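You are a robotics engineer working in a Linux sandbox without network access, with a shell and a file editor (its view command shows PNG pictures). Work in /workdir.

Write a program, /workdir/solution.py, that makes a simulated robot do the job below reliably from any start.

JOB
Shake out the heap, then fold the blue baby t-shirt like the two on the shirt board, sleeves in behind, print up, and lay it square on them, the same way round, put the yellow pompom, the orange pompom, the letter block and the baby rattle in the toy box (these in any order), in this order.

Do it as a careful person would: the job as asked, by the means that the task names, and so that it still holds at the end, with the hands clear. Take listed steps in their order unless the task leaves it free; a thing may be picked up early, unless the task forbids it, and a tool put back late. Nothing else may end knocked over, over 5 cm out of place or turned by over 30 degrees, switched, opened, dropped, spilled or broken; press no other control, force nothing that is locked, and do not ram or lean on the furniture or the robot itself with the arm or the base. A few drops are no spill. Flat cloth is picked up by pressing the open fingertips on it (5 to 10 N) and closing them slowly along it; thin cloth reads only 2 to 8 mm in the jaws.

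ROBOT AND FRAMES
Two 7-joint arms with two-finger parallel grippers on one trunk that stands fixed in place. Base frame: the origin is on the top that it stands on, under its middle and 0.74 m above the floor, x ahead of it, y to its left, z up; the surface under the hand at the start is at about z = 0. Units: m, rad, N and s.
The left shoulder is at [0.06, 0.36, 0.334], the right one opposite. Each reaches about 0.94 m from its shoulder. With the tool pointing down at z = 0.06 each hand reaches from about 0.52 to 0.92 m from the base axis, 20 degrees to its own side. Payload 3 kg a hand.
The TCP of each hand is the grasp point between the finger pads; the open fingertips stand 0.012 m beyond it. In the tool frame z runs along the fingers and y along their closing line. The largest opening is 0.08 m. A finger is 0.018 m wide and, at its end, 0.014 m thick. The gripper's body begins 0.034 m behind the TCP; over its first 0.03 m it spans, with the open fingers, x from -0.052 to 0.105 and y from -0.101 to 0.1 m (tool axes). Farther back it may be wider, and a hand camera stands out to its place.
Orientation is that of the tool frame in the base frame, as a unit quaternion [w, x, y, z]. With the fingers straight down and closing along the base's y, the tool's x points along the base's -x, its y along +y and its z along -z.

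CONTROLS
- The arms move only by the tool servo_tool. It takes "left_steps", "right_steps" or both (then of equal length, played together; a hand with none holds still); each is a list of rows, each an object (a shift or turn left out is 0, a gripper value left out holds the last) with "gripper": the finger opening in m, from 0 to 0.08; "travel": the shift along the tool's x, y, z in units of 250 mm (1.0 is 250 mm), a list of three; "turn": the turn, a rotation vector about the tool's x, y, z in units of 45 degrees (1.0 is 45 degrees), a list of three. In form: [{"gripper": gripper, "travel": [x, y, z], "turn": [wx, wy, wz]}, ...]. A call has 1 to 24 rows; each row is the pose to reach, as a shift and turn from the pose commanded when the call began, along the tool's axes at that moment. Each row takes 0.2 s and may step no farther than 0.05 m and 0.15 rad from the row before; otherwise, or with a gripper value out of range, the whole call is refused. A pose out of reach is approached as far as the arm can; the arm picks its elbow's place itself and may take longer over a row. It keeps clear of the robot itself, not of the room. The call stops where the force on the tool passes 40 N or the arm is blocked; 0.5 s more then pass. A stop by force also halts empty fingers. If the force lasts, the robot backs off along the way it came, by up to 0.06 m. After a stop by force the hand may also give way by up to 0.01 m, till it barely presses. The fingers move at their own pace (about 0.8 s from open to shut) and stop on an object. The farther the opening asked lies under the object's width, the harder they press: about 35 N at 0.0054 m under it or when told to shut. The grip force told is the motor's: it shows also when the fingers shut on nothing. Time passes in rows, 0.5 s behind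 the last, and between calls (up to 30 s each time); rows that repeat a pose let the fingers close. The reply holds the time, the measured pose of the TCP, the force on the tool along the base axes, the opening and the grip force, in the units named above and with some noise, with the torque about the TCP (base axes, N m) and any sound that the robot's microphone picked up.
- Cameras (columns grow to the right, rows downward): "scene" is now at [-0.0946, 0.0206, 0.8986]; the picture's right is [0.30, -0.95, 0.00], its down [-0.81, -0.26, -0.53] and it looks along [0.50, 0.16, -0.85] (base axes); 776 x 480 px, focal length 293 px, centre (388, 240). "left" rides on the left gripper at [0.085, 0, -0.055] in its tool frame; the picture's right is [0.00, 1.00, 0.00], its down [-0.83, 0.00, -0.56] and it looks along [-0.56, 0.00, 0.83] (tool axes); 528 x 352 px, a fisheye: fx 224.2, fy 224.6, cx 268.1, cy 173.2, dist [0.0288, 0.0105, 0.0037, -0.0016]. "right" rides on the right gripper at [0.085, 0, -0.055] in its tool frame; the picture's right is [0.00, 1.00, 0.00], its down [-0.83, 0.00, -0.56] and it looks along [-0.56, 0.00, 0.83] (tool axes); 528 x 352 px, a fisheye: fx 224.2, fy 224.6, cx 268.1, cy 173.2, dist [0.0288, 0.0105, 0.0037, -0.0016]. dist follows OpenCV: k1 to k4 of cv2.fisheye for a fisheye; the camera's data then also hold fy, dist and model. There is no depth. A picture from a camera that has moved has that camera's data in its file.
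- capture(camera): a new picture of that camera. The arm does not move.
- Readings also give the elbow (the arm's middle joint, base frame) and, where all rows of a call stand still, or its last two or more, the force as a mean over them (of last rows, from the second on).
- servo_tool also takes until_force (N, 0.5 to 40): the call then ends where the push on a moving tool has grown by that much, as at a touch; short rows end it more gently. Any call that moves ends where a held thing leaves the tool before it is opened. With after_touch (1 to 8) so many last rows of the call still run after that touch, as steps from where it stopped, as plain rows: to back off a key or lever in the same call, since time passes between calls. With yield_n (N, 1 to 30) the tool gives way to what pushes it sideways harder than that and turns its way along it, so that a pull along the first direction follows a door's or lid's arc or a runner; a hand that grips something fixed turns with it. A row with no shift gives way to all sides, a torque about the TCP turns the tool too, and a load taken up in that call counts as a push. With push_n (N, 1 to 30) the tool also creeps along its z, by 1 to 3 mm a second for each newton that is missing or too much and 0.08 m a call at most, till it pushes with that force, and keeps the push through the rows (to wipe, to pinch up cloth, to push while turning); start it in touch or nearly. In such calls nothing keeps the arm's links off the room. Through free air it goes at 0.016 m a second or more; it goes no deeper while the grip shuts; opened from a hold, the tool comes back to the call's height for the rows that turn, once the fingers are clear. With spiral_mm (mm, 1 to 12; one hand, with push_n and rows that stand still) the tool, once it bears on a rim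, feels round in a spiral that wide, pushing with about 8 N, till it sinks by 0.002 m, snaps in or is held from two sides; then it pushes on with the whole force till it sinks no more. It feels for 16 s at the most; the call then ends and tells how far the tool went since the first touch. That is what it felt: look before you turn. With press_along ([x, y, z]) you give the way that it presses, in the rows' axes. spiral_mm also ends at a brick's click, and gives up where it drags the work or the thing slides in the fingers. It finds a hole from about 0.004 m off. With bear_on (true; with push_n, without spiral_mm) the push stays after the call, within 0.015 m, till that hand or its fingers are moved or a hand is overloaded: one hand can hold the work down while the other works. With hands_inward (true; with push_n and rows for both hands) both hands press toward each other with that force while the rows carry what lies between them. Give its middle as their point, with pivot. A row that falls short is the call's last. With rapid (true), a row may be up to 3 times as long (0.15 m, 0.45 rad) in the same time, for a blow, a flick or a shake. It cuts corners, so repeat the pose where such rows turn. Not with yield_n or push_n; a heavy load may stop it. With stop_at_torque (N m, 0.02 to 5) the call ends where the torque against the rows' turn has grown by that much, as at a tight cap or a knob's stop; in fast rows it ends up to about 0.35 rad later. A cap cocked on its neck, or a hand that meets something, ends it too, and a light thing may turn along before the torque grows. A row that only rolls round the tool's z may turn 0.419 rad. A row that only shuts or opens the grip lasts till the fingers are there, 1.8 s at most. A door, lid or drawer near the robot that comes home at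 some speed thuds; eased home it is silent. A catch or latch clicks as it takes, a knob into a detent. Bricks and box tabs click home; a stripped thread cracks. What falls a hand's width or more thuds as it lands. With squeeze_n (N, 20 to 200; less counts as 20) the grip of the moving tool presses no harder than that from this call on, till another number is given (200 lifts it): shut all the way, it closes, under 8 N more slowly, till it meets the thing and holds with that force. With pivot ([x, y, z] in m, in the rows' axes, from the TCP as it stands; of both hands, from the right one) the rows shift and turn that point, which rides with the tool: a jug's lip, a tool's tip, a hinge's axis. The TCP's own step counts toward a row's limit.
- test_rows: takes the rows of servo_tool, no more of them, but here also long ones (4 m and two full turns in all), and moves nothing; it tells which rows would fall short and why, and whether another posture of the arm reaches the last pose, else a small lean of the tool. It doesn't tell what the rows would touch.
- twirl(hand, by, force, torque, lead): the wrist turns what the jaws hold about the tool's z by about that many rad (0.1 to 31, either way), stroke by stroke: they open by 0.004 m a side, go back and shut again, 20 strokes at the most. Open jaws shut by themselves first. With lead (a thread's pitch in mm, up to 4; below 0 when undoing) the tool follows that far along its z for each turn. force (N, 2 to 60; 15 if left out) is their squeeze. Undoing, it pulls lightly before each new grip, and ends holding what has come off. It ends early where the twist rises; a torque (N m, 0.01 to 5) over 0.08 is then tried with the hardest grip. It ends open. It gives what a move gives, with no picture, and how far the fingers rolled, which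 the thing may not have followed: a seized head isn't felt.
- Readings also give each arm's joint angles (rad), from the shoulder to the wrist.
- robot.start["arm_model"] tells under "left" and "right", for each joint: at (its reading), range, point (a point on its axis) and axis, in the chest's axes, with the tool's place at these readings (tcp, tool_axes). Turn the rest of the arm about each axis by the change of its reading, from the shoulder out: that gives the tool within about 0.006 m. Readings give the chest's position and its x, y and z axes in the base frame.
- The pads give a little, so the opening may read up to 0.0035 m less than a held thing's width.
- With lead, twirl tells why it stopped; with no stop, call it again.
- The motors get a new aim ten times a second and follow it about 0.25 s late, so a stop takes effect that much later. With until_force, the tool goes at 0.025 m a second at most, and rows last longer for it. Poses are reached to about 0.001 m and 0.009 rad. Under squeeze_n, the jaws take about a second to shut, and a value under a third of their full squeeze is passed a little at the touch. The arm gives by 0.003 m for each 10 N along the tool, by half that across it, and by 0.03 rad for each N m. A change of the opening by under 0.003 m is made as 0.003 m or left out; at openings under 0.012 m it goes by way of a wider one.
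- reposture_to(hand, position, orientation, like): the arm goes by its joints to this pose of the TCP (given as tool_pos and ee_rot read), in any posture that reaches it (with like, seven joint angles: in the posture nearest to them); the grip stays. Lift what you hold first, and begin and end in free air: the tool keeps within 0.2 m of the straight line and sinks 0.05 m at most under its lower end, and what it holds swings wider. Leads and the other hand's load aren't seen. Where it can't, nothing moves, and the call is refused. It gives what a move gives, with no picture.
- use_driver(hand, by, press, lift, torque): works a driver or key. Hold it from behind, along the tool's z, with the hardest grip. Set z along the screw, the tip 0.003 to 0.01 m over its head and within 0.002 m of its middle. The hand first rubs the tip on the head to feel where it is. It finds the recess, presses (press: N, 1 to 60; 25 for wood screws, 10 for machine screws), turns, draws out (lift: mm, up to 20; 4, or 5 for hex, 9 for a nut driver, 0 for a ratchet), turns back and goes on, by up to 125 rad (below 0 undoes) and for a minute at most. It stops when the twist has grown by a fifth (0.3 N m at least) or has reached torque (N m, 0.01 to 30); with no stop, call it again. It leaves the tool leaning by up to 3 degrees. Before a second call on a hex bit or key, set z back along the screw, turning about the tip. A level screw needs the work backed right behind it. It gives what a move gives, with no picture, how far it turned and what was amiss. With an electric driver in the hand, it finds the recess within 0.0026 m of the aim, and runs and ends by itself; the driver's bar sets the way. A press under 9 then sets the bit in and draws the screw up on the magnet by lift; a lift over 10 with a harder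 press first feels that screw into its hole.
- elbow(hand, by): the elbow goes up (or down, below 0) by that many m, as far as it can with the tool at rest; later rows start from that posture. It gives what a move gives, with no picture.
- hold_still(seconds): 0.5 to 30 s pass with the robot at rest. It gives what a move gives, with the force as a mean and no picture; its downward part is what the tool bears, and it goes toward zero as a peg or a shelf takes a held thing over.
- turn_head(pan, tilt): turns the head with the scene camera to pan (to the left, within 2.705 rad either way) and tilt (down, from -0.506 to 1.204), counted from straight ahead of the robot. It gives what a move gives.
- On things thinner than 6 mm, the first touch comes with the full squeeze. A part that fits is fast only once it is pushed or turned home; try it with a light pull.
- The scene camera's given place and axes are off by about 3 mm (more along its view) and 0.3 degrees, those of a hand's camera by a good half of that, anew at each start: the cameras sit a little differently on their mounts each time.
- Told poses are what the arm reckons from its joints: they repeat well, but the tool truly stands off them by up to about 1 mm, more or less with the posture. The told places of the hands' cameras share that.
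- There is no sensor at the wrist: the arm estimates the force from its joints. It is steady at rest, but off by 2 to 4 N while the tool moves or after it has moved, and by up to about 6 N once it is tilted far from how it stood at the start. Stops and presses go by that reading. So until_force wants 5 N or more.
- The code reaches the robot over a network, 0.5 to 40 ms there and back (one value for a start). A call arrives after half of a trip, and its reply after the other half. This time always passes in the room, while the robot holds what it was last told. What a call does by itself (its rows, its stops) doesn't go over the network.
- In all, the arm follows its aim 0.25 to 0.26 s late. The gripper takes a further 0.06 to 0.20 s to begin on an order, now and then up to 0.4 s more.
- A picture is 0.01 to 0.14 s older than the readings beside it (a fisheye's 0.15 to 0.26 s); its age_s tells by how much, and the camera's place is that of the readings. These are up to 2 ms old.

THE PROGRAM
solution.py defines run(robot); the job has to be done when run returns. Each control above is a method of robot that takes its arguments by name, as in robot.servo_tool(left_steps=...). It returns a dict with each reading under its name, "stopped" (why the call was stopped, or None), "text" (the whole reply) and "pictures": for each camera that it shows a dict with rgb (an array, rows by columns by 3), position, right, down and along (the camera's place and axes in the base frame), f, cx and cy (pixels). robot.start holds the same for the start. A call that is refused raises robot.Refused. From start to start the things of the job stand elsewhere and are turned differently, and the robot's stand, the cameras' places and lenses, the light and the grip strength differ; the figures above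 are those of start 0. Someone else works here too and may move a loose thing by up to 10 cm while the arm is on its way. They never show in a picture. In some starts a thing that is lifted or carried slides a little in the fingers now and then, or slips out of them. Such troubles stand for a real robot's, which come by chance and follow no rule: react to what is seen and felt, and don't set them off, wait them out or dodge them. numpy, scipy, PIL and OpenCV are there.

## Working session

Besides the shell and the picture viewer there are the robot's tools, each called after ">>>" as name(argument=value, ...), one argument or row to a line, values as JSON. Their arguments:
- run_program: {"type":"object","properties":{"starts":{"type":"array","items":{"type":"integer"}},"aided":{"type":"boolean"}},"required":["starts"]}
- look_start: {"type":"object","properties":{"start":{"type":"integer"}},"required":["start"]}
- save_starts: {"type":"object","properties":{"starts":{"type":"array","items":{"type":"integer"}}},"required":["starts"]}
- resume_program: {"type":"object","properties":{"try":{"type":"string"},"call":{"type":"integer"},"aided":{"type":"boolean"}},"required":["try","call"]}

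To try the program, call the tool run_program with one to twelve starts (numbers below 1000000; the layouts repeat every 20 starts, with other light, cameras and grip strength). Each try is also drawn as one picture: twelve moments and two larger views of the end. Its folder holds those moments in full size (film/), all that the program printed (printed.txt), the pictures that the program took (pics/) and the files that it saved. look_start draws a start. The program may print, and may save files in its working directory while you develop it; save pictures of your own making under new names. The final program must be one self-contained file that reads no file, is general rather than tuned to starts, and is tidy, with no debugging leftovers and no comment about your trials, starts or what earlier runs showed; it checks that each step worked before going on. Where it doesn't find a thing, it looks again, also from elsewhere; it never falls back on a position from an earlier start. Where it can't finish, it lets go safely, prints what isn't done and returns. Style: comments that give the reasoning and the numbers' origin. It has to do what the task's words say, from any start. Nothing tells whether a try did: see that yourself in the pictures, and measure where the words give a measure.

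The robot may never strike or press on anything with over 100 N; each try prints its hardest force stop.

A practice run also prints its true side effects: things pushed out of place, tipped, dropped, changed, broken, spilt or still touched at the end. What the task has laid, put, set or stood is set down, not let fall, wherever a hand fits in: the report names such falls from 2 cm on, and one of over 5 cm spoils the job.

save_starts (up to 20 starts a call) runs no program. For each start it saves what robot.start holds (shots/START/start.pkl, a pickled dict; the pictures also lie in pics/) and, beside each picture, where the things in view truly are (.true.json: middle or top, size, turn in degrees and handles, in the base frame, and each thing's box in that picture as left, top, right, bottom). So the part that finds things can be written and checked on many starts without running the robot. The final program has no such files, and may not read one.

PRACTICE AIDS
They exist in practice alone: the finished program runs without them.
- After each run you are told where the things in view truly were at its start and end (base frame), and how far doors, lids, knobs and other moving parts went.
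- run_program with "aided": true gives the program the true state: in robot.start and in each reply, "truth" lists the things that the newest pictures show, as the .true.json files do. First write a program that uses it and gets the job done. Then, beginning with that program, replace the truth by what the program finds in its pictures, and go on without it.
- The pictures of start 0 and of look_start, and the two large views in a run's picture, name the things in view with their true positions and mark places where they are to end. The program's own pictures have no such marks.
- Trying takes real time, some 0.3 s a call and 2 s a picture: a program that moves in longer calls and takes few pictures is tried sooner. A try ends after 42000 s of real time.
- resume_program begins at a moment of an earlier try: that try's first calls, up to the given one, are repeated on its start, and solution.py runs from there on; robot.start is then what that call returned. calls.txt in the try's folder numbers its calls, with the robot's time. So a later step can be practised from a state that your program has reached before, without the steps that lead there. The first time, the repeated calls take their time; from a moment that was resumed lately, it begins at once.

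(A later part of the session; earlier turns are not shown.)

```bash
cd /workdir; ls; wc -l src/*.py dev/*.py; cat build.sh; nproc; free -g
```

```text
bak
build.sh
common.py
dev
lg.py
mock.py
mont.py
ov.py
pics
runs
sh2.py
sheet.py
shots
solution.py
src
start0
sv.py
t_arm.py
t_fit.py
t_hold.py
t_p.py
t_plan.py
t_side.py
t_things.py
tv.py
    89 src/10_head.py
   177 src/20_vision.py
    95 src/30_things.py
   237 src/40_rig.py
    87 src/50_desk.py
   112 src/52_board.py
   238 src/55_model.py
   349 src/60_shirt.py
   183 src/65_stack.py
   204 src/70_toys.py
    34 src/80_main.py
    62 dev/base.py
    15 dev/e1.py
    24 dev/e10.py
    42 dev/e11.py
    28 dev/e12.py
    23 dev/e13.py
    11 dev/e2.py
    16 dev/e3.py
    61 dev/e4.py
    35 dev/e5.py
    12 dev/e6.py
    51 dev/e7.py
    32 dev/e8.py
    11 dev/e9.py
    88 dev/fit.py
    17 dev/kin.py
    26 dev/log.py
     7 dev/m_stack.py
    10 dev/piles.py
    15 dev/t_13.py
    12 dev/t_brk.py
    23 dev/t_cap.py
    26 dev/t_cap2.py
    14 dev/t_cap3.py
    12 dev/t_chk.py
    17 dev/t_d2.py
    15 dev/t_data.py
    18 dev/t_edge.py
    34 dev/t_fit2.py
    22 dev/t_flat.py
    13 dev/t_land.py
    14 dev/t_post.py
    10 dev/t_push.py
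     6 dev/t_sw.py
    19 dev/t_tow.py
    36 dev/vis0.py
    11 dev/w.py
    14 dev/x.py
    27 dev/x1.py
    72 dev/x_common.py
  2806 total
#!/bin/sh
cat src/[1-8]*.py dev/log.py dev/$1.py > solution.py && python3 -m pyflakes solution.py 2>/dev/null; python3 -c "import ast;ast.parse(open('solution.py').read())" && wc -l solution.py
2
               total        used        free      shared  buff/cache   available
Mem:               3           0           3           0           0           3
Swap:              0           0           0
```

```bash
cd /workdir; cat src/10_head.py src/20_vision.py
```

```text
"""Shake out a baby t-shirt, fold it like those on the shirt board, lay it on them, and box the toys.

All seeing is done in top views: a picture is projected onto a level plane, things are cut out by
colour, and their known outlines are matched to the cut-outs. Lengths are in m, angles in rad.
"""
import contextlib
import functools
import itertools
import re

import cv2
import numpy as np
from scipy.spatial import cKDTree
from scipy.spatial.transform import Rotation

HANDS = ('left', 'right')
SHOULDER = {'left': np.array([0.06, 0.36]), 'right': np.array([0.06, -0.36])}


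class Setback(Exception):
    """A step did not work; the caller looks again and tries anew."""


class GiveUp(Exception):
    """A part of the job cannot be done."""


def report(setback):
    print(f'Trying again: {setback}.')


# ---------------------------------------------------------------- plane geometry

def unit(angle):
    return np.stack([np.cos(angle), np.sin(angle)], -1)


def bearing(v):
    return float(np.arctan2(v[1], v[0]))


def wrap(angle, period=2 * np.pi):
    return (angle + period / 2) % period - period / 2


def length(v):
    return np.linalg.norm(v, axis=-1)


def turned(points, angle):
    points = np.asarray(points, float)
    c, s = np.cos(angle), np.sin(angle)
    return np.stack([c * points[..., 0] - s * points[..., 1], s * points[..., 0] + c * points[..., 1]], -1)


def rectangle(along, across):
    return np.array([(-1, -1), (1, -1), (1, 1), (-1, 1)]) * (along / 2, across / 2)


def edge_points(polygon, step=0.005):
    """Evenly spaced points round a polygon, with their outward normals."""
    polygon = np.asarray(polygon, float)
    if cv2.contourArea(polygon.astype(np.float32), oriented=True) < 0:
        polygon = polygon[::-1]
    ring = np.vstack([polygon, polygon[:1]])
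    run = np.r_[0, np.cumsum(length(np.diff(ring, axis=0)))]
    at = np.arange(0, run[-1], step)
    points = np.stack([np.interp(at, run, ring[:, k]) for k in (0, 1)], 1)
    way = np.roll(points, -2, 0) - np.roll(points, 2, 0)
    return points, turned(way, -np.pi / 2) / np.maximum(length(way), 1e-9)[:, None]


def beyond(polygon, points):
    """How far each point lies outside a polygon (below 0: inside)."""
    ring = np.asarray(polygon, np.float32)
    return -np.array([cv2.pointPolygonTest(ring, (float(x), float(y)), True) for x, y in points])


class Place:
    """Where a flat thing lies: the origin of its own frame and the bearing of its first axis."""

    def __init__(self, at, heading):
        self.at, self.heading = np.array(at, float), float(heading)

    def world(self, own):
        return self.at + turned(own, self.heading)

    def own(self, world):
        return turned(np.asarray(world) - self.at, -self.heading)


# ---------------------------------------------------------------- top views

# The grid covers the desk in front of the robot; 2 mm is about what the cameras resolve there.
CELL, CORNER = 0.002, np.array([0.80, 0.50])
GRID = CORNER - CELL * np.stack(np.meshgrid(np.arange(370), np.arange(640), indexing='ij'), -1)


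def project(picture, points):
    d = points - np.asarray(picture['position'])
    x, y, z = (d @ np.asarray(picture[axis]) for axis in ('right', 'down', 'along'))
    if picture.get('model') == 'fisheye':
        r = np.maximum(np.hypot(x, y), 1e-9)
        angle = np.arctan2(r, z)
        scale = angle * np.polyval([*picture['dist'][::-1], 1], angle ** 2) / r
    else:
        scale = 1 / np.maximum(z, 1e-6)
    return picture['cx'] + picture['f'] * x * scale, picture['cy'] + picture.get('fy', picture['f']) * y * scale


def balanced(rgb):
    """The picture without its colour cast: desk, wall and robot, which fill most of it, are grey."""
    rgb = rgb.astype(np.float32)
    sample = rgb[::4, ::4].reshape(-1, 3)
    low, high = sample.min(1), sample.max(1)
    grey = sample[(low > 40) & (high < 250) & (low > 0.62 * high) & (sample[:, 2] < 1.25 * sample[:, 0])]
    return rgb / np.median(grey / grey.mean(1, keepdims=True), axis=0) if len(grey) > 200 else rgb


def square(cells):
    return np.ones((cells, cells), np.uint8)


class TopView:
    """Pictures projected onto the level plane at height z; each cell comes from the nearest camera."""

    def __init__(self, pictures, z):
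        self.rgb = np.zeros((*GRID.shape[:2], 3), np.float32)
        nearest = np.full(GRID.shape[:2], np.inf)
        for picture in pictures:
            rows, columns = picture['rgb'].shape[:2]
            u, v = project(picture, np.dstack([GRID, np.full(GRID.shape[:2], z)]))
            seen = (u > 1) & (u < columns - 1) & (v > 1) & (v < rows - 1)
            if picture.get('model') == 'fisheye':
                # The hand's own fingers begin at 0.64 of the picture's height, the dark rim at 1.15 f.
                seen &= (v < 0.62 * rows) & (np.hypot(u - picture['cx'], v - picture['cy']) < 1.1 * picture['f'])
            away = np.where(seen, length(GRID - np.asarray(picture['position'])[:2]), np.inf)
            rgb = cv2.remap(balanced(picture['rgb']), np.float32(u - 0.5), np.float32(v - 0.5), cv2.INTER_LINEAR)
            self.rgb[away < nearest] = rgb[away < nearest]
            nearest = np.minimum(nearest, away)
        self.seen, self.z, self.eye = np.isfinite(nearest), z, np.asarray(pictures[0]['position'])
        r, g, b = np.moveaxis(cv2.GaussianBlur(self.rgb, (0, 0), 0.8) + 4, -1, 0)
        # Colour ratios that do not change with brightness; all are 0 on grey.
        self.warm, self.red, self.yellow = (r - b) / (r + b), (r - g) / (r + g), (g - b) / (g + b)

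    def sees(self, points):
        cells = np.clip(np.round((CORNER - points) / CELL).astype(int), 0, np.array(self.seen.shape) - 1)
        return cv2.erode(self.seen.astype(np.uint8), square(5))[cells[..., 0], cells[..., 1]] > 0

    def blobs(self, mask, gap=0.01, least=0.0002):
        """Filled patches of a mask, largest first; gaps are bridged, specks under `least` m2 dropped."""
        mask = cv2.morphologyEx((mask & self.seen).astype(np.uint8), cv2.MORPH_OPEN, square(3))
        mask = cv2.morphologyEx(mask, cv2.MORPH_CLOSE, square(int(gap / CELL) | 1))
        rings, _ = cv2.findContours(mask, cv2.RETR_EXTERNAL, cv2.CHAIN_APPROX_NONE)
        rings = [ring for ring in rings if cv2.contourArea(ring) * CELL ** 2 > least]
        return [Blob(self, ring) for ring in sorted(rings, key=cv2.contourArea, reverse=True)]

    def shirt(self):
        # The blue cloth reads about -0.28 warm and -0.19 red; the limits lie half way to grey.
        blobs = self.blobs((self.warm < -0.15) & (self.red < -0.09), least=0.002)
        return blobs[0] if blobs else None

    def duck(self):
        """Cells in the colour of the shirts' print, which reads about 0.5 yellow and 0.07 red."""
        return self.seen & (self.yellow > 0.27) & (self.red < 0.13)

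    def square_edges(self, at, inner, outer):
        """The bearing, within 45 degrees of x, of the edges of a square that show in a ring round a point."""
        along, across = np.gradient(cv2.GaussianBlur(self.rgb[..., 0], (0, 0), 0.6))
        slope = (along + 1j * across)[(length(GRID - at) > inner) & (length(GRID - at) < outer)]
        return float(np.angle(np.sum(slope ** 4 / (np.abs(slope) ** 2 + 1))) / 4)

    def cardboard(self):
        """Cells in the colour of the box and the shirt board: about 0.27 warm and 0.11 red."""
        return (self.warm > 0.16) & (self.red > 0.05) & (self.yellow > 0.08) & (self.warm < 0.45)


class Blob:
    """A patch in a top view: its cells and the part of its rim that is a true edge, not the view's."""

    def __init__(self, view, ring):
        self.view, self.ring = view, ring
        self.mask = cv2.drawContours(np.zeros(GRID.shape[:2], np.uint8), [ring], -1, 1, -1) > 0
        self.points = GRID[self.mask]
        self.centre, self.area = self.points.mean(0), len(self.points) * CELL ** 2
        self.polygon = CORNER - CELL * ring[:, 0, ::-1]
        rim, normals = edge_points(self.polygon)
        row, column = np.round((CORNER - rim) / CELL).astype(int).T
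        true_edge = cv2.erode(view.seen.astype(np.uint8), square(7), borderValue=0)[row, column] > 0
        self.whole = bool(true_edge.all())
        # The ring runs through the outermost cells' middles, half a cell inside the edge.
        self.rim, self.normals = (rim + normals * CELL / 2)[true_edge], normals[true_edge]

    def hull(self, *others):
        return Blob(self.view, cv2.convexHull(np.vstack([blob.ring for blob in (self, *others)])))

    def cuboid(self, sides, bottom, top):
        """The place of the cuboid whose silhouette is most like this patch, and the mean miss of the rim."""
        eye, fits = self.view.eye, []
        spread = (eye[2] - self.view.z) / (eye[2] - np.array([bottom, top]))
        for heading in np.radians(np.arange(-90, 90, 2)):
            place = Place(self.centre, heading)
            for _ in range(2):
                corners = eye[:2] + (place.world(rectangle(*sides)) - eye[:2]) * spread[:, None, None]
                silhouette = cv2.convexHull(corners.reshape(-1, 2).astype(np.float32))[:, 0]
                moments = cv2.moments(silhouette)
                shift = self.centre - np.array([moments['m10'], moments['m01']]) / moments['m00']
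                place.at += shift
            fits.append((np.abs(beyond(silhouette + shift, self.rim)).mean(), place))
        miss, place = min(fits, key=lambda fit: fit[0])
        return place, miss


class Outline:
    """The known outline of a flat thing, to be matched to a rim that may show only a part of it."""

    NEAR = 0.006    # a rim point this near counts as on the outline: two pixels of the scene camera

    def __init__(self, polygon, part=slice(None)):
        self.polygon = np.asarray(polygon, float)
        self.points, self.normals = (values[part] for values in edge_points(polygon))
        self.tree = cKDTree(self.oriented(self.points, self.normals))

    @staticmethod
    def oriented(points, normals):
        """Points for a neighbour search in which an edge facing another way counts as farther."""
        return np.hstack([points, 0.008 * normals])

    def settle(self, place, blob, within=0.02):
        """Slide the outline from `place` onto the blob's rim, heeding ever nearer points only."""
        for reach in np.maximum(within * 0.75 ** np.arange(8), 0.007):
            rim = place.own(blob.rim)
            away, k = self.tree.query(self.oriented(rim, turned(blob.normals, -place.heading)))
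            near = away < reach
            if near.sum() < 10:
                break
            rim, normal = rim[near], self.normals[k[near]]
            rates = np.column_stack([normal, rim[:, 0] * normal[:, 1] - rim[:, 1] * normal[:, 0]])
            misses = ((rim - self.points[k[near]]) * normal).sum(1)
            # The small damping holds still what a lone straight edge leaves free.
            step = np.linalg.solve(rates.T @ rates + np.diag([0.5, 0.5, 0.002]), rates.T @ misses)
            place = Place(place.world(step[:2]), place.heading + step[2])
        return place

    def shown(self, place, blob):
        """For each point of the outline, whether the blob's rim runs there."""
        rim = cKDTree(self.oriented(place.own(blob.rim), turned(blob.normals, -place.heading)))
        return rim.query(self.oriented(self.points, self.normals))[0] < 1.3 * self.NEAR

    def score(self, place, blob):
        """Rim on the outline speaks for a place, rim well outside it against."""
        return self.shown(place, blob).sum() - 0.7 * (beyond(self.polygon, place.own(blob.rim)) > 2 * self.NEAR).sum()

    def find(self, blob):
        """Likely places, best first: rim points vote for the shifts that put a like-facing edge on them."""
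        bin_size, peaks = 0.008, []
        for heading in np.radians(np.arange(0, 360, 4)):
            i, j = np.nonzero(blob.normals @ turned(self.normals, heading).T > 0.95)
            bins = np.round((blob.rim[i] - turned(self.points[j], heading) - blob.centre) / bin_size).astype(int) + 100
            votes = np.bincount(bins[:, 0] * 200 + bins[:, 1], minlength=40000).reshape(200, 200)
            votes = cv2.GaussianBlur(votes.astype(np.float32), (3, 3), 0.7)
            best = np.array(np.unravel_index(votes.argmax(), votes.shape))
            peaks.append((votes.max(), Place(blob.centre + (best - 100) * bin_size, heading)))
        tops = [p for k, p in enumerate(peaks) if p[0] >= max(peaks[k - 1][0], peaks[(k + 1) % len(peaks)][0])]
        places = [self.settle(place, blob) for _, place in sorted(tops, key=lambda p: -p[0])[:10]]
        return sorted(places, key=lambda place: -self.score(place, blob))
```

```bash
cd /workdir; cat src/40_rig.py
```

```text
# ---------------------------------------------------------------- moving

STRAIGHT_DOWN = np.diag([-1.0, 1.0, -1.0])
FINGERTIP = 0.012       # the fingertips stand this far beyond the TCP
WRIST = 0.22            # and the wrist this far behind it
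WRIST_RANGE = 2.3       # the last joint turns 2.9 either way, but near its ends the elbow swings out


class Pose:
    """A hand pointing down: TCP, the bearing toward which its camera looks, and the lean of its top.

    The jaws close across that bearing. `grip` None keeps the opening.
    """

    def __init__(self, at, z, facing, grip=None, lean=(0, 0)):
        self.at, self.z, self.facing = np.array(at, float), float(z), float(facing)
        self.grip, self.lean = grip, np.array(lean, float)

    def but(self, **changes):
        return Pose(**{**vars(self), **changes})

    def raised(self, z):
        """The pose backed off along the fingers to height z."""
        return self.but(at=self.at + self.lean * (z - self.z), z=z)

    def axes(self):
        tip = Rotation.from_rotvec([-self.lean[1], self.lean[0], 0]) * Rotation.from_rotvec([0, 0, self.facing])
        return tip.as_matrix() @ STRAIGHT_DOWN


# At rest the hands are out of the scene camera's view of the middle of the desk, with the elbows up.
PARKED = {'left': Pose((0.38, 0.36), 0.3, -0.8, 0.04), 'right': Pose((0.42, -0.52), 0.3, 0.4, 0.04)}
RESTING = {'left': [0, -0.7, 0, 2.8, 0, 1.0, -0.8], 'right': [-0.4, -0.45, 0, 2.6, 0, 1.0, -0.8]}
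RESTING_ELBOW = {'left': np.array([-0.08, 0.36, 0.63]), 'right': np.array([0, -0.335, 0.655])}


def wrist_middle(hand, at):
    """The facing at which the last joint stands in the middle of its useful range."""
    return bearing(at - SHOULDER[hand]) + (-0.4 if hand == 'left' else 0.4)


def wrist_turn(hand, pose):
    return wrap(pose.facing - wrist_middle(hand, pose.at))


def facing_for(hand, at, closing, like=None):
    """Of the two facings that close the jaws along a bearing, the one nearer to `like` or to mid-range."""
    middle = wrist_middle(hand, at)
    like = middle if like is None else like
    options = [f for f in (closing - np.pi / 2, closing + np.pi / 2) if abs(wrap(f - middle)) < WRIST_RANGE]
    return min(options, key=lambda f: abs(wrap(f - like)))


def lack(gap, wanted):
    """The cost of a gap that is too small; costs are squared lengths."""
    return np.maximum(wanted - gap, 0) ** 2


def strain(hand, wrist, z):
    """The cost of having a wrist over a point and its TCP at height z.

    Upper arm and forearm span 0.69, the wrist stands 0.1 beyond them, and at z = 0.127 it is level with
    the shoulder. The gaps that it wants from both shoulders and the trunk, and their weights, are fitted
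    to test_rows: at a cost of 0.03 ** 2 half of all poses fail.
    """
    reach, farthest = length(wrist - SHOULDER[hand]), 0.1 + np.sqrt(0.69 ** 2 - (z - 0.127) ** 2)
    return (6 * lack(farthest, reach) + 0.17 * lack(reach, 0.31) + 3 * lack(reach, 0.27)
            + 0.17 * lack(length(wrist + SHOULDER[hand] * (-1, 1)), 0.26) + 0.08 * lack(length(wrist), 0.23))


def jostling(left, right):
    """The cost, fitted likewise, of each wrist's nearness to the other wrist and to the other arm."""
    cost = 0.03 * lack(length(left - right), 0.22)
    for shoulder, wrist, other in ((SHOULDER['left'], left, right), (SHOULDER['right'], right, left)):
        arm, other = wrist - shoulder, other - shoulder
        nearest = arm * np.clip((arm * other).sum(-1) / length(arm) ** 2, 0, 1)[..., None]
        cost = cost + 0.03 * lack(length(other - nearest), 0.16)
    return cost


def between(hand, a, b, t):
    """A point on the way from a to b; it goes round the hand's shoulder instead of passing close to it."""
    a, b = a - SHOULDER[hand], b - SHOULDER[hand]
    point = a + t * (b - a)
    return SHOULDER[hand] + point * max(1, min(length(a), length(b), 0.36) / length(point))


def overhead(hand, at, z):
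    """The pose in which a hand's camera looks nearly straight down on a point, from 0.08 over z."""
    out = unit(bearing(at - SHOULDER[hand]))
    return Pose(at + 0.05 * out, z, bearing(out), 0.04, 0.35 * out)


def each(poses, change):
    return {hand: change(pose) for hand, pose in poses.items()}


def thinned(poses, count):
    """At most so many of the poses, evenly picked and with the last one."""
    return [poses[round(k)] for k in np.linspace(len(poses) - 1, 0, min(count, len(poses)))[::-1]]


class Rig:
    """The robot, commanded by lists of poses for one hand or both."""

    def __init__(self, robot):
        self.robot, self.state = robot, robot.start

    def call(self, tool, **arguments):
        try:
            reply = getattr(self.robot, tool)(**arguments)
        except self.robot.Refused as refusal:
            raise Setback(f'{tool} was refused: {refusal}') from refusal
        if 'left_tool_pos' in reply:
            self.state = reply
        return reply

    def picture(self, camera):
        return self.call('capture', camera=camera)['pictures'][camera]

    def opening(self, hand):
        return self.state[hand + '_gripper_width']

    def measured(self, hand):
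        w, x, y, z = self.state[hand + '_ee_rot']
        return np.array(self.state[hand + '_tool_pos'], float), Rotation.from_quat([x, y, z, w]).as_matrix()

    def pose(self, hand):
        tcp, axes = self.measured(hand)
        top = -axes[:2, 2]
        lean = top * np.arcsin(min(length(top), 1)) / max(length(top), 1e-9)
        level = Rotation.from_rotvec([lean[1], -lean[0], 0]).as_matrix() @ axes
        return Pose(tcp[:2], tcp[2], bearing(-level[:2, 0]), lean=lean)

    def miss(self, hand, pose):
        """How far a hand is from a pose; a turn counts by how far it moves the ends of the gripper's body."""
        tcp, axes = self.measured(hand)
        return max(length(tcp - np.r_[pose.at, pose.z]), 0.1 * Rotation.from_matrix(axes.T @ pose.axes()).magnitude())

    def paths(self, goals, step, turn):
        """Poses from where the hands are through their goals, in step with each other.

        A wrist turns through the middle of its range, never across the gap between its ends.
        """
        goals = {hand: [poses] if isinstance(poses, Pose) else poses for hand, poses in goals.items()}
        last, paths = {hand: self.pose(hand) for hand in goals}, {hand: [] for hand in goals}
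        for stage in zip(*goals.values()):
            legs, count = [], 1
            for hand, b in zip(goals, stage):
                a = last[hand]
                swing = wrap(wrist_middle(hand, b.at) - wrist_middle(hand, a.at)) + wrist_turn(hand, b) - wrist_turn(hand, a)
                pace = 8 * length(np.diff([between(hand, a.at, b.at, t / 8) for t in range(9)], axis=0)).max()
                count = max(count, np.hypot(pace, b.z - a.z) / step,
                            np.hypot(swing, length(b.lean - a.lean)) / turn)
                legs.append((hand, a, b, swing))
                last[hand] = b
            for hand, a, b, swing in legs:
                paths[hand] += [Pose(between(hand, a.at, b.at, t), a.z + t * (b.z - a.z), a.facing + t * swing, b.grip,
                                     a.lean + t * (b.lean - a.lean))
                                for t in np.linspace(0, 1, int(np.ceil(count)) + 1)[1:]]
        return paths

    def rows(self, hand, poses):
        """Poses as the servo's rows: along the tool's axes, in units of 0.25 m and 45 degrees."""
        tcp, axes = self.measured(hand)
        return [{'travel': (axes.T @ (np.r_[pose.at, pose.z] - tcp) / 0.25).tolist(),
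                 'turn': (Rotation.from_matrix(axes.T @ pose.axes()).as_rotvec() / (np.pi / 4)).tolist(),
                 **({} if pose.grip is None else {'gripper': float(pose.grip)})} for pose in poses]

    def reaches(self, goals):
        """Whether the arms can come to rest in these poses, one after the other.

        Near each other they need more than one row to make way, so each pose is asked twice and the second
        answer counts. Four rows lead up to the first pose, so that the wrists turn the right way round.
        """
        lead, rows = self.paths(each(goals, lambda poses: poses[0]), step=0.05, turn=0.2), {}
        for hand, poses in goals.items():
            poses = poses[:2] + thinned(poses[2:], 8)
            rows[hand + '_steps'] = self.rows(hand, thinned(lead[hand], 4) + [pose for pose in poses for _ in range(2)])
        last = len(rows[hand + '_steps'])
        short = ','.join(re.findall(r'fall short: row ([\d, ]+)', self.call('test_rows', **rows)['text']))
        return not set(map(int, re.findall(r'\d+', short))) & set(range(last, last - 2 * len(poses), -2))

    def play(self, paths, **options):
        """Send rows, 24 to a call; gives the reason if the robot stopped."""
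        for first in range(0, len(next(iter(paths.values()))), 24):
            rows = {hand + '_steps': self.rows(hand, path[first:first + 24]) for hand, path in paths.items()}
            stopped = self.call('servo_tool', **rows, **options)['stopped']
            if stopped:
                return stopped
        return None

    def move(self, goals, step=0.04, rest=0):
        """Go through the goals. The steps stay a little under the servo's limits of 0.05 m and 0.15 rad.

        An arm that has to make way for the other falls behind and ends the call; the rest then goes slower.
        """
        paths, delays = self.paths(goals, step, 0.125), 0
        while count := len(next(iter(paths.values()))):
            part = each(paths, lambda path: (path + path[-1:] * rest)[:24])
            stopped = self.play(part)
            misses = np.max([[self.miss(hand, pose) for pose in path] for hand, path in part.items()], 0)
            if not stopped and misses[-1] < (0.006 if delays < 2 else 0.02):
                paths = each(paths, lambda path: path[24:])
            elif delays == 4 or 'force' in (stopped or ''):
                raise Setback(f'the hands did not get where they were sent: {stopped}')
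            else:
                delays += 1
                paths = self.paths(each(paths, lambda path: path[min(misses.argmin() + 1, count - 1):]), 0.018, 0.07)

    def aim_for(self, goals, **options):
        """Go as far toward the goals as the arms can, where it doesn't matter exactly how far that is."""
        with contextlib.suppress(Setback):
            self.move(goals, **options)

    def park(self, hands=HANDS):
        """Bring empty hands to their rest, by the joints where an arm has wound itself up."""
        goals = {hand: [self.pose(hand).raised(max(self.pose(hand).z, 0.12)), PARKED[hand]] for hand in hands}
        if self.reaches(goals):
            self.play(self.paths(goals, 0.04, 0.14))
        for hand in [*hands, *hands]:
            rest = PARKED[hand]
            if length(self.pose(hand).at - rest.at) > 0.02 or length(self.state[hand + '_elbow'] - RESTING_ELBOW[hand]) > 0.13:
                x, y, z, w = Rotation.from_matrix(rest.axes()).as_quat()
                if self.pose(hand).z < 0.2:
                    self.aim_for({hand: self.pose(hand).raised(0.2).but(grip=rest.grip)})
                with contextlib.suppress(Setback):
                    self.call('reposture_to', hand=hand, position=[*rest.at, rest.z], orientation=[w, x, y, z], like=RESTING[hand])

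    def feel_down(self, goals):
        """Lower the hands to their goals or to the first touch; 6 N is just over the reading's error."""
        return bool(self.play(self.paths(goals, 0.01, 0.1), until_force=6))

    def grip(self, openings, **options):
        self.call('servo_tool', **{hand + '_steps': [{'gripper': float(v)}] for hand, v in openings.items()}, **options)
```

```bash
cd /workdir; cat src/52_board.py dev/x.py dev/log.py
```

```text
# ---------------------------------------------------------------- sliding the shirt board

# A push is given by the edge that is pushed (its bearing in the board's axes), the slant of the board's way to that
# edge's normal, the bend of the way in rad/m and its length. The board stays flush with both fingertips while the
# line of force passes between them; its friction acts about 0.087 from its middle.
PUSHES = np.array([(edge, slant, bend, run) for edge in (np.pi / 2, -np.pi / 2) for slant in np.arange(-0.3, 0.31, 0.1)
                   for bend in np.arange(-4, 4.1, 0.5) for run in np.arange(0.02, 0.31, 0.01)
                   if abs(BOARD_SIZE[1] / 2 * slant + 0.087 ** 2 * bend) < 0.032])
TURN_WEIGHT = 0.12      # a turn of the board counts by how far it moves the board's ends


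def pushed(place, pushes, part):
    """The board's middle and heading after a part of each push; at -1, from where the push leads to `place`."""
    edge, slant, bend, run = np.transpose(pushes)
    turn = part * run * bend
    chord = part * run * np.sinc(turn / (2 * np.pi))
    return place.at - chord[..., None] * unit(place.heading + edge + slant + turn / 2), place.heading + turn


def apart(a, b):
    return np.hypot(length(a.at - b.at), TURN_WEIGHT * wrap(a.heading - b.heading))


def pushes_toward(start, goal):
    """The pushes, best first, that bring the board to the goal, alone or with one more."""
    def states(place, part):
        at, heading = pushed(place, PUSHES, part)
        # Between two pushes the board keeps clear of the shirt on its left, the desk's end and the arm's foot.
        astray = (lack(max(start.at[1], goal.at[1]) + 0.01, at[:, 1]) + lack(at[:, 0], min(start.at[0], goal.at[0]) - 0.02)
                  + lack(at[:, 1], min(start.at[1], goal.at[1], -0.56) - 0.02))
        effort = 0.01 ** 2 + ((PUSHES[:, 1:] * (0.02, 0.0015, 0.02)) ** 2).sum(1)
        return np.column_stack([at, TURN_WEIGHT * heading]), effort + astray

    after, first_cost = states(start, 1)
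    before, second_cost = states(goal, -1)
    # The second push's cost enters the neighbour search as a fourth coordinate.
    seconds = np.vstack([np.column_stack([before, np.sqrt(second_cost)]), (*goal.at, TURN_WEIGHT * goal.heading, 0)])
    rest = cKDTree(seconds).query(np.column_stack([after, np.zeros(len(after))]))[0]
    return PUSHES[np.argsort(first_cost + rest ** 2)]


class Board:
    """The shirt board is slid aside to make room for the flat shirt, fetched for the left hand, and put back.

    The right hand pushes it by its left or right edge with both fingertips, so that the pile isn't touched.
    """

    def __init__(self, rig, desk):
        self.rig, self.desk, self.home = rig, desk, None

    def find(self):
        for shift in (0, 0.08, -0.06):
            known = self.desk.pile
            self.rig.aim_for({'right': overhead('right', known.at + (shift, 0), 0.32 + abs(shift))}, rest=1)
            pile = find_pile([self.rig.picture('right')])
            if pile:
                # A print that lies astray on the board may suggest the wrong end for the collars.
                self.desk.place_pile(Place(pile.at, known.heading + wrap(pile.heading - known.heading, np.pi)))
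                note('board', pile.at, np.degrees(self.desk.pile.heading).round(1))
                return self.desk.pile
        raise Setback('the pile of folded shirts was not found')

    def pusher(self, push, part, gap=0.009):
        """The hand's pose in a push. It leans away so that its camera clears the pile, also with the blue shirt on it.

        The fingertips then pass 0.001 over the desk and meet the board when the TCP is 0.009 from its edge.
        """
        at, heading = pushed(self.desk.pile, push, part)
        out = heading + push[0]
        return Pose(at + (BOARD_SIZE[1] / 2 + gap) * unit(out), PUSH_Z, out, 0.08, PUSH_LEAN * unit(out))

    def push_toward(self, goal):
        for push in pushes_toward(self.desk.pile, goal)[:200:10]:
            first, last = self.pusher(push, 0, gap=0.025), self.pusher(push, 1, gap=0.02)
            way = [self.pusher(push, part) for part in np.linspace(0, 1, 2 + int(push[3] / 0.025))]
            if self.rig.reaches({'right': [first.raised(0.15), first, *way]}):
                break
        else:
            raise Setback('the shirt board is out of reach')
        note('push', push, 'to', *pushed(self.desk.pile, push, 1), 'goal', goal.at, round(goal.heading, 2))
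        self.rig.move({'right': [first.raised(0.15), first.raised(0.04)]})
        self.rig.feel_down({'right': first})
        if self.rig.pose('right').z > first.z + 0.003:
            raise Setback('the fingers did not get down beside the shirt board')
        self.home = self.home or self.desk.pile
        self.desk.place_pile(Place(*pushed(self.desk.pile, push, 1)))
        self.rig.move({'right': [*way, last, last.raised(0.15)]}, step=0.03)

    def slide(self, goal, slack):
        for _ in range(7):
            if apart(self.find(), goal) < slack:
                return
            try:
                self.push_toward(goal)
            except Setback as setback:
                report(setback)
                self.rig.park(['right'])
        if apart(self.find(), goal) > 2 * slack:
            raise Setback('the shirt board does not go where it is pushed')

    def aside(self):
        """Its place near the desk's end, which is at least 0.89 to the right of the box."""
        return Place((np.clip(self.desk.pile.at[0], 0.38, 0.46), self.desk.box.at[1] - 0.78), 0)

    def put_back(self):
        if self.home:
            self.slide(self.home, 0.015)


PUSH_Z, PUSH_LEAN = 0.0155, 0.4
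import traceback
def run(robot):
  global PUSH_Z, PUSH_LEAN
  g=Rig(robot)
  try:
    d=survey(g); note('box',d.box.at,round(d.box.heading,3),'pile',d.pile.at,np.degrees(d.pile.heading))
    note([(t['name'],t['centre'][:2],t['yaw']) for t in robot.start['truth'] if t['name'] in ('toy box','sewing tub') and 'centre' in t])
    if LANE in (7,16): PUSH_Z,PUSH_LEAN=0.0148,0.25
    B=Board(g,d)
    B.slide(B.aside(),0.03); B.slide(Place((0.42,-0.385),0),0.02); B.put_back()
    if LANE in (8,11):
        q=Pose((0.45,d.box.at[1]-1.02),0.12,0,0); g.move({'right':q}); g.picture('right'); g.feel_down({'right':q.but(z=-0.01)}); note('cabinet',g.pose('right').z-FINGERTIP); g.move({'right':q})
  except Exception as e: note('FAILED',traceback.format_exc()[-600:])
  g.park(); g.picture('scene')


# ---- development only
import time, json, os
_LOG = open('log.txt', 'a'); _T0 = time.time()
try: LANE = int(os.getcwd().split('start')[-1])
except ValueError: LANE = 0
np.set_printoptions(precision=3, suppress=True, linewidth=200)
def note(*a): print(*a, file=_LOG, flush=True)
_call = Rig.call
_N = [0]
def _logged(self, tool, **kw):
    r = _call(self, tool, **kw); _N[0] += 1; l = self.state
    if tool == 'capture':
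        note(f"   #{_N[0]} pic {kw['camera']}")
        for t in r.get('truth', []) or []:
            if 'blue' in t['name']: note('      truth', json.dumps({k: t[k] for k in t if k not in ('name', 'box')}).replace(' ', ''))
    elif tool == 'test_rows':
        if 'every row' not in r['text']: note(f'   #{_N[0]} test:', r['text'][:230].replace('\n', ' '))
    else:
        hs = [h for h in HANDS if h + '_steps' in kw] or HANDS
        note(f"   #{_N[0]} [{time.time()-_T0:.0f}s t={l['t']:.1f}]", tool if tool != 'servo_tool' else len(kw[hs[0] + '_steps']), *[k for k in kw if 'steps' not in k],
             ' '.join(f"{h[0]}:{np.round(l[h+'_tool_pos'],3).tolist()} Fz{l[h+'_force'][2]:.0f} w{l[h+'_gripper_width']*1000:.1f} e{l[h+'_elbow'][2]:.2f}".replace(', ', ',') for h in hs), (l['stopped'] or '')[:110], 'SHORT' if 'out of reach' in r.get('text','') else '')
    return r
Rig.call = _logged
def report(s): note('SETBACK', str(s)[:300])
```

```bash
cd /workdir; cat src/30_things.py src/50_desk.py
```

```text
# ---------------------------------------------------------------- the things on the desk

# The shirt board's first axis points to the collars.
BOARD_SIZE, BOARD_TOP = np.array([0.24, 0.21]), 0.006
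BOARD = Outline(rectangle(*BOARD_SIZE))
PILE_SIZE, PILE_TOP = np.array([0.178, 0.163]), 0.046
BOX_SIZE, BOX_RIM, BOX_FLOOR = np.array([0.15, 0.18]), 0.056, 0.010
TOY_BOARD_TOP, TUB_RIM = 0.006, 0.07


def find_pile(pictures):
    """The place of the folded shirts, heading toward their collars, or None."""
    view, top = TopView(pictures, 0.005), TopView(pictures, PILE_TOP)
    # The grey shirts hardly differ from the desk, but they lie square and in the middle of their board.
    for duck in top.blobs(top.duck(), least=0.0008):
        # They may hide stretches of the board's margin, so all its pieces round the print are taken.
        pieces = view.blobs(view.cardboard() & (length(GRID - duck.centre) < 0.21), least=0.0004)
        board = pieces[0].hull(*pieces) if pieces else None
        if board and 0.7 < board.area / BOARD_SIZE.prod() < 1.3:
            place = BOARD.find(board)[0]
            if BOARD.shown(place, board).mean() > 0.55 and length(duck.centre - place.at) < 0.07:
                # The print lies toward the fold, away from the collar.
                return Place(place.at, wrap(place.heading + np.pi * (place.own(duck.centre)[0] > 0)))
    return None


def find_box(pictures):
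    """The place of the toy box, heading away from the robot across its long sides, or None."""
    view = TopView(pictures, BOX_RIM)
    for blob in view.blobs(view.cardboard(), gap=0.006, least=0.02):
        body = cv2.morphologyEx(blob.mask.astype(np.uint8), cv2.MORPH_OPEN, square(11)) > 0
        for box in view.blobs(body, least=0.02)[:1]:
            if box.whole and view.cardboard()[box.mask].mean() > 0.55:
                place, miss = box.hull().cuboid(BOX_SIZE, TOY_BOARD_TOP, BOX_RIM)
                if miss < 0.005:
                    return place
    return None


class Toy:
    """A kind of toy: the width that the jaws meet, half its height and its outline from above."""

    def __init__(self, name, width, half_height, sides):
        self.name, self.width, self.half_height, self.sides = name, width, half_height, np.array(sides)


RATTLE = Toy('baby rattle', 0.013, 0.015, (0.094, 0.030))
BLOCK = Toy('letter block', 0.036, 0.018, (0.036, 0.036))
YELLOW = Toy('yellow pompom', 0.043, 0.022, (0.045, 0.045))
ORANGE = Toy('orange pompom', 0.043, 0.022, (0.045, 0.045))


def find_toys(pictures, box):
    """The places of the toys that show, on their board, near it or in the box."""
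    view = TopView(pictures, 0.025)
    own = box.own(GRID)
    about = (np.abs(own - (-0.09, 0)) < (0.32, 0.24)).all(-1)
    found = {}
    pompom = (view.yellow > 0.35) & about
    for toy, mask in ((YELLOW, pompom & (view.red > 0.11) & (view.red < 0.25)), (ORANGE, pompom & (view.red >= 0.25))):
        for blob in view.blobs(mask, least=0.0007)[:1]:
            if blob.whole and blob.area < 0.003:
                found[toy] = Place(blob.centre, 0)
    ends = view.blobs((view.red > 0.24) & (view.yellow < 0.22) & about, gap=0.006, least=0.00025)[:2]
    if len(ends) == 2 and all(end.whole for end in ends) and 0.055 < length(ends[0].centre - ends[1].centre) < 0.09:
        found[RATTLE] = Place((ends[0].centre + ends[1].centre) / 2, bearing(ends[0].centre - ends[1].centre))
    # The green letters and frames make the block yellower for its red than cardboard and the rattle's handle.
    wood = (view.yellow > 0.07) & (view.yellow < 0.33) & (view.warm > 0) & about
    for toy, place in found.items():
        wood &= (np.abs(place.own(GRID)) > toy.sides / 2 + 0.002).any(-1)
    lettered = cv2.morphologyEx((wood & (view.yellow - view.red > 0.085)).astype(np.uint8), cv2.MORPH_OPEN, square(2))
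    for blob in view.blobs(wood & (cv2.dilate(lettered, square(3)) > 0), least=0.0009):
        if blob.whole and blob.area < 0.005:
            top = TOY_BOARD_TOP + 2 * BLOCK.half_height
            place, miss = blob.hull().cuboid(BLOCK.sides, TOY_BOARD_TOP, top)
            if miss < 0.005:
                # The frame on its top face tells the heading better than the silhouette does.
                found[BLOCK] = Place(place.at, TopView(pictures, top).square_edges(place.at, 0.012, 0.023))
                break
    return found


def find_tub_side(pictures, box):
    """The y of the right side of the sewing tub, which stands behind the box and is grey like the desk.

    Its rim shows as a thin bright line along x. If it doesn't, the side is put at the end of the search.
    """
    view = TopView(pictures, TUB_RIM)
    rows, ys = np.abs(GRID[:, 0, 0] - box.at[0] - 0.19) < 0.04, GRID[0, :, 1]
    brightness = np.log(view.rgb[rows].mean((0, 2)) + 1)
    ridge = brightness - (np.roll(brightness, 3) + np.roll(brightness, -3)) / 2
    ridge[np.abs(ys - box.at[1] + 0.115) > 0.075] = 0
    return ys[ridge.argmax()] - 0.004 if ridge.max() > 0.03 else box.at[1] - 0.19


# ---------------------------------------------------------------- the room to work in

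# The outposts of a hand in tool axes: the undersides of the gripper's body, of its camera and of the
# block on its other side, and the wrist.
OUTPOSTS = np.array([(x, y, -0.034) for x in (-0.022, 0.022) for y in np.linspace(-0.1, 0.1, 7)]
                    + [(x, y, -0.040) for x in (0.07, 0.105) for y in (-0.03, 0.03)] + [(-0.052, 0, -0.044)]
                    + [(*(0.07 * unit(k * np.pi / 3)), -0.28) for k in range(6)])


def gap_to(place, sides, points):
    """How far points lie outside a rectangle (below 0: inside)."""
    over = np.abs(place.own(points)) - np.asarray(sides) / 2
    return length(np.maximum(over, 0)) + np.minimum(over.max(-1), 0)


def room_among(blocks, points, z):
    """The gap from points at height z to the nearest block, given as place, sides and top.

    Heights are known better than places, so a gap over a block counts threefold.
    """
    return np.min([np.maximum(gap_to(place, sides, points), 3 * (z - top)) for place, sides, top in blocks], 0)


def hand_room(room, pose, shifts=np.zeros(2)):
    """The least gap round a hand, or one such gap for each of many shifts of its pose."""
    points = np.r_[pose.at, pose.z] + OUTPOSTS @ pose.axes().T
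    return room(points[:, :2] + shifts[..., None, :], points[:, 2]).min(-1)


class Desk:
    """What stands round the free middle of the desk, as blocks with a height."""

    def __init__(self, box, pile, tub_side):
        self.box = box
        # The box stands at the far end of the toy board, and the tub, 0.2 deep, between it and the wall.
        self.toy_board = Place(box.world((-0.09, 0)), box.heading)
        self.wall = box.at[0] + 0.305
        self.fixed = [(Place((self.wall - 0.105, tub_side + 0.135), 0), (0.21, 0.27), TUB_RIM),
                      (Place((self.wall + 0.5, 0), 0), (1, 3), 2),
                      (Place((0, 0), 0), (0.18, 0.2), 2)]
        feet = [(Place(foot, 0), (0.16, 0.18), 0.3) for foot in SHOULDER.values()]
        # The toys lie well inside their board's edge; the pompoms, at its near end, stand higher than the block.
        toys = [(self.toy_board, (0.35, 0.18), TOY_BOARD_TOP + 2 * BLOCK.half_height),
                (Place(box.world((-0.225, 0)), box.heading), (0.08, 0.18), TOY_BOARD_TOP + 2 * YELLOW.half_height)]
        self.blocks = [*self.fixed, *feet, *toys, (box, BOX_SIZE, BOX_RIM), (self.toy_board, (0.35, 0.2), TOY_BOARD_TOP)]
        # The lane is a strip along x for laying the bunched shirt, which is up to 0.3 wide, beside the toys.
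        self.lane = box.at[1] - 0.28
        self.place_pile(pile)

    def place_pile(self, pile):
        # Planning asks for the room at millions of points, so it is kept in a table.
        self.pile, heights = pile, np.arange(0, 0.09, CELL)[:, None, None]
        self.table = room_among([*self.blocks, (pile, BOARD_SIZE, BOARD_TOP), (pile, PILE_SIZE, PILE_TOP)], GRID[::2, ::2], heights)

    def ground(self, point):
        """The height of what bears the shirt at a point."""
        return PILE_TOP if gap_to(self.pile, PILE_SIZE, point) < 0 else 0.0

    def room(self, points, z):
        cells = np.broadcast_arrays(np.divide(z, CELL), *np.moveaxis((CORNER - points) / (2 * CELL), -1, 0))
        return self.table[tuple(np.clip(np.round(c).astype(int), 0, n - 1) for c, n in zip(cells, self.table.shape))]


def survey(rig):
    """Park the arms and find the box and the pile, from the head first and then from the hands."""
    rig.call('turn_head', pan=-0.15, tilt=1.05)
    rig.park()
    scene = rig.picture('scene')
    box, pile = find_box([scene]), find_pile([scene])
    for x in (0.42, 0.34, 0.5):
        if box is None:
            rig.move({'left': Pose((x, 0.32), 0.38, -np.pi / 2)}, rest=1)
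            box = find_box([rig.picture('left')])
        if pile is None:
            rig.move({'right': overhead('right', np.array([x, -0.48]), 0.45)}, rest=1)
            pile = find_pile([rig.picture('right')])
    if box is None or pile is None:
        raise GiveUp('the toy box was not found' if box is None else 'the pile of folded shirts was not found')
    # The head's places are up to 0.015 off; a hand's camera, which looks straight down, does better.
    rig.aim_for({'left': Pose(box.at + (0.03, -0.1), 0.36, -np.pi / 2, lean=(0, -0.2))}, rest=1)
    close = rig.picture('left')
    box = find_box([close]) or box
    note('tub', find_tub_side([scene], box), find_tub_side([close], box))
    rig.park(['left'])
    return Desk(box, pile, find_tub_side([close], box))
```

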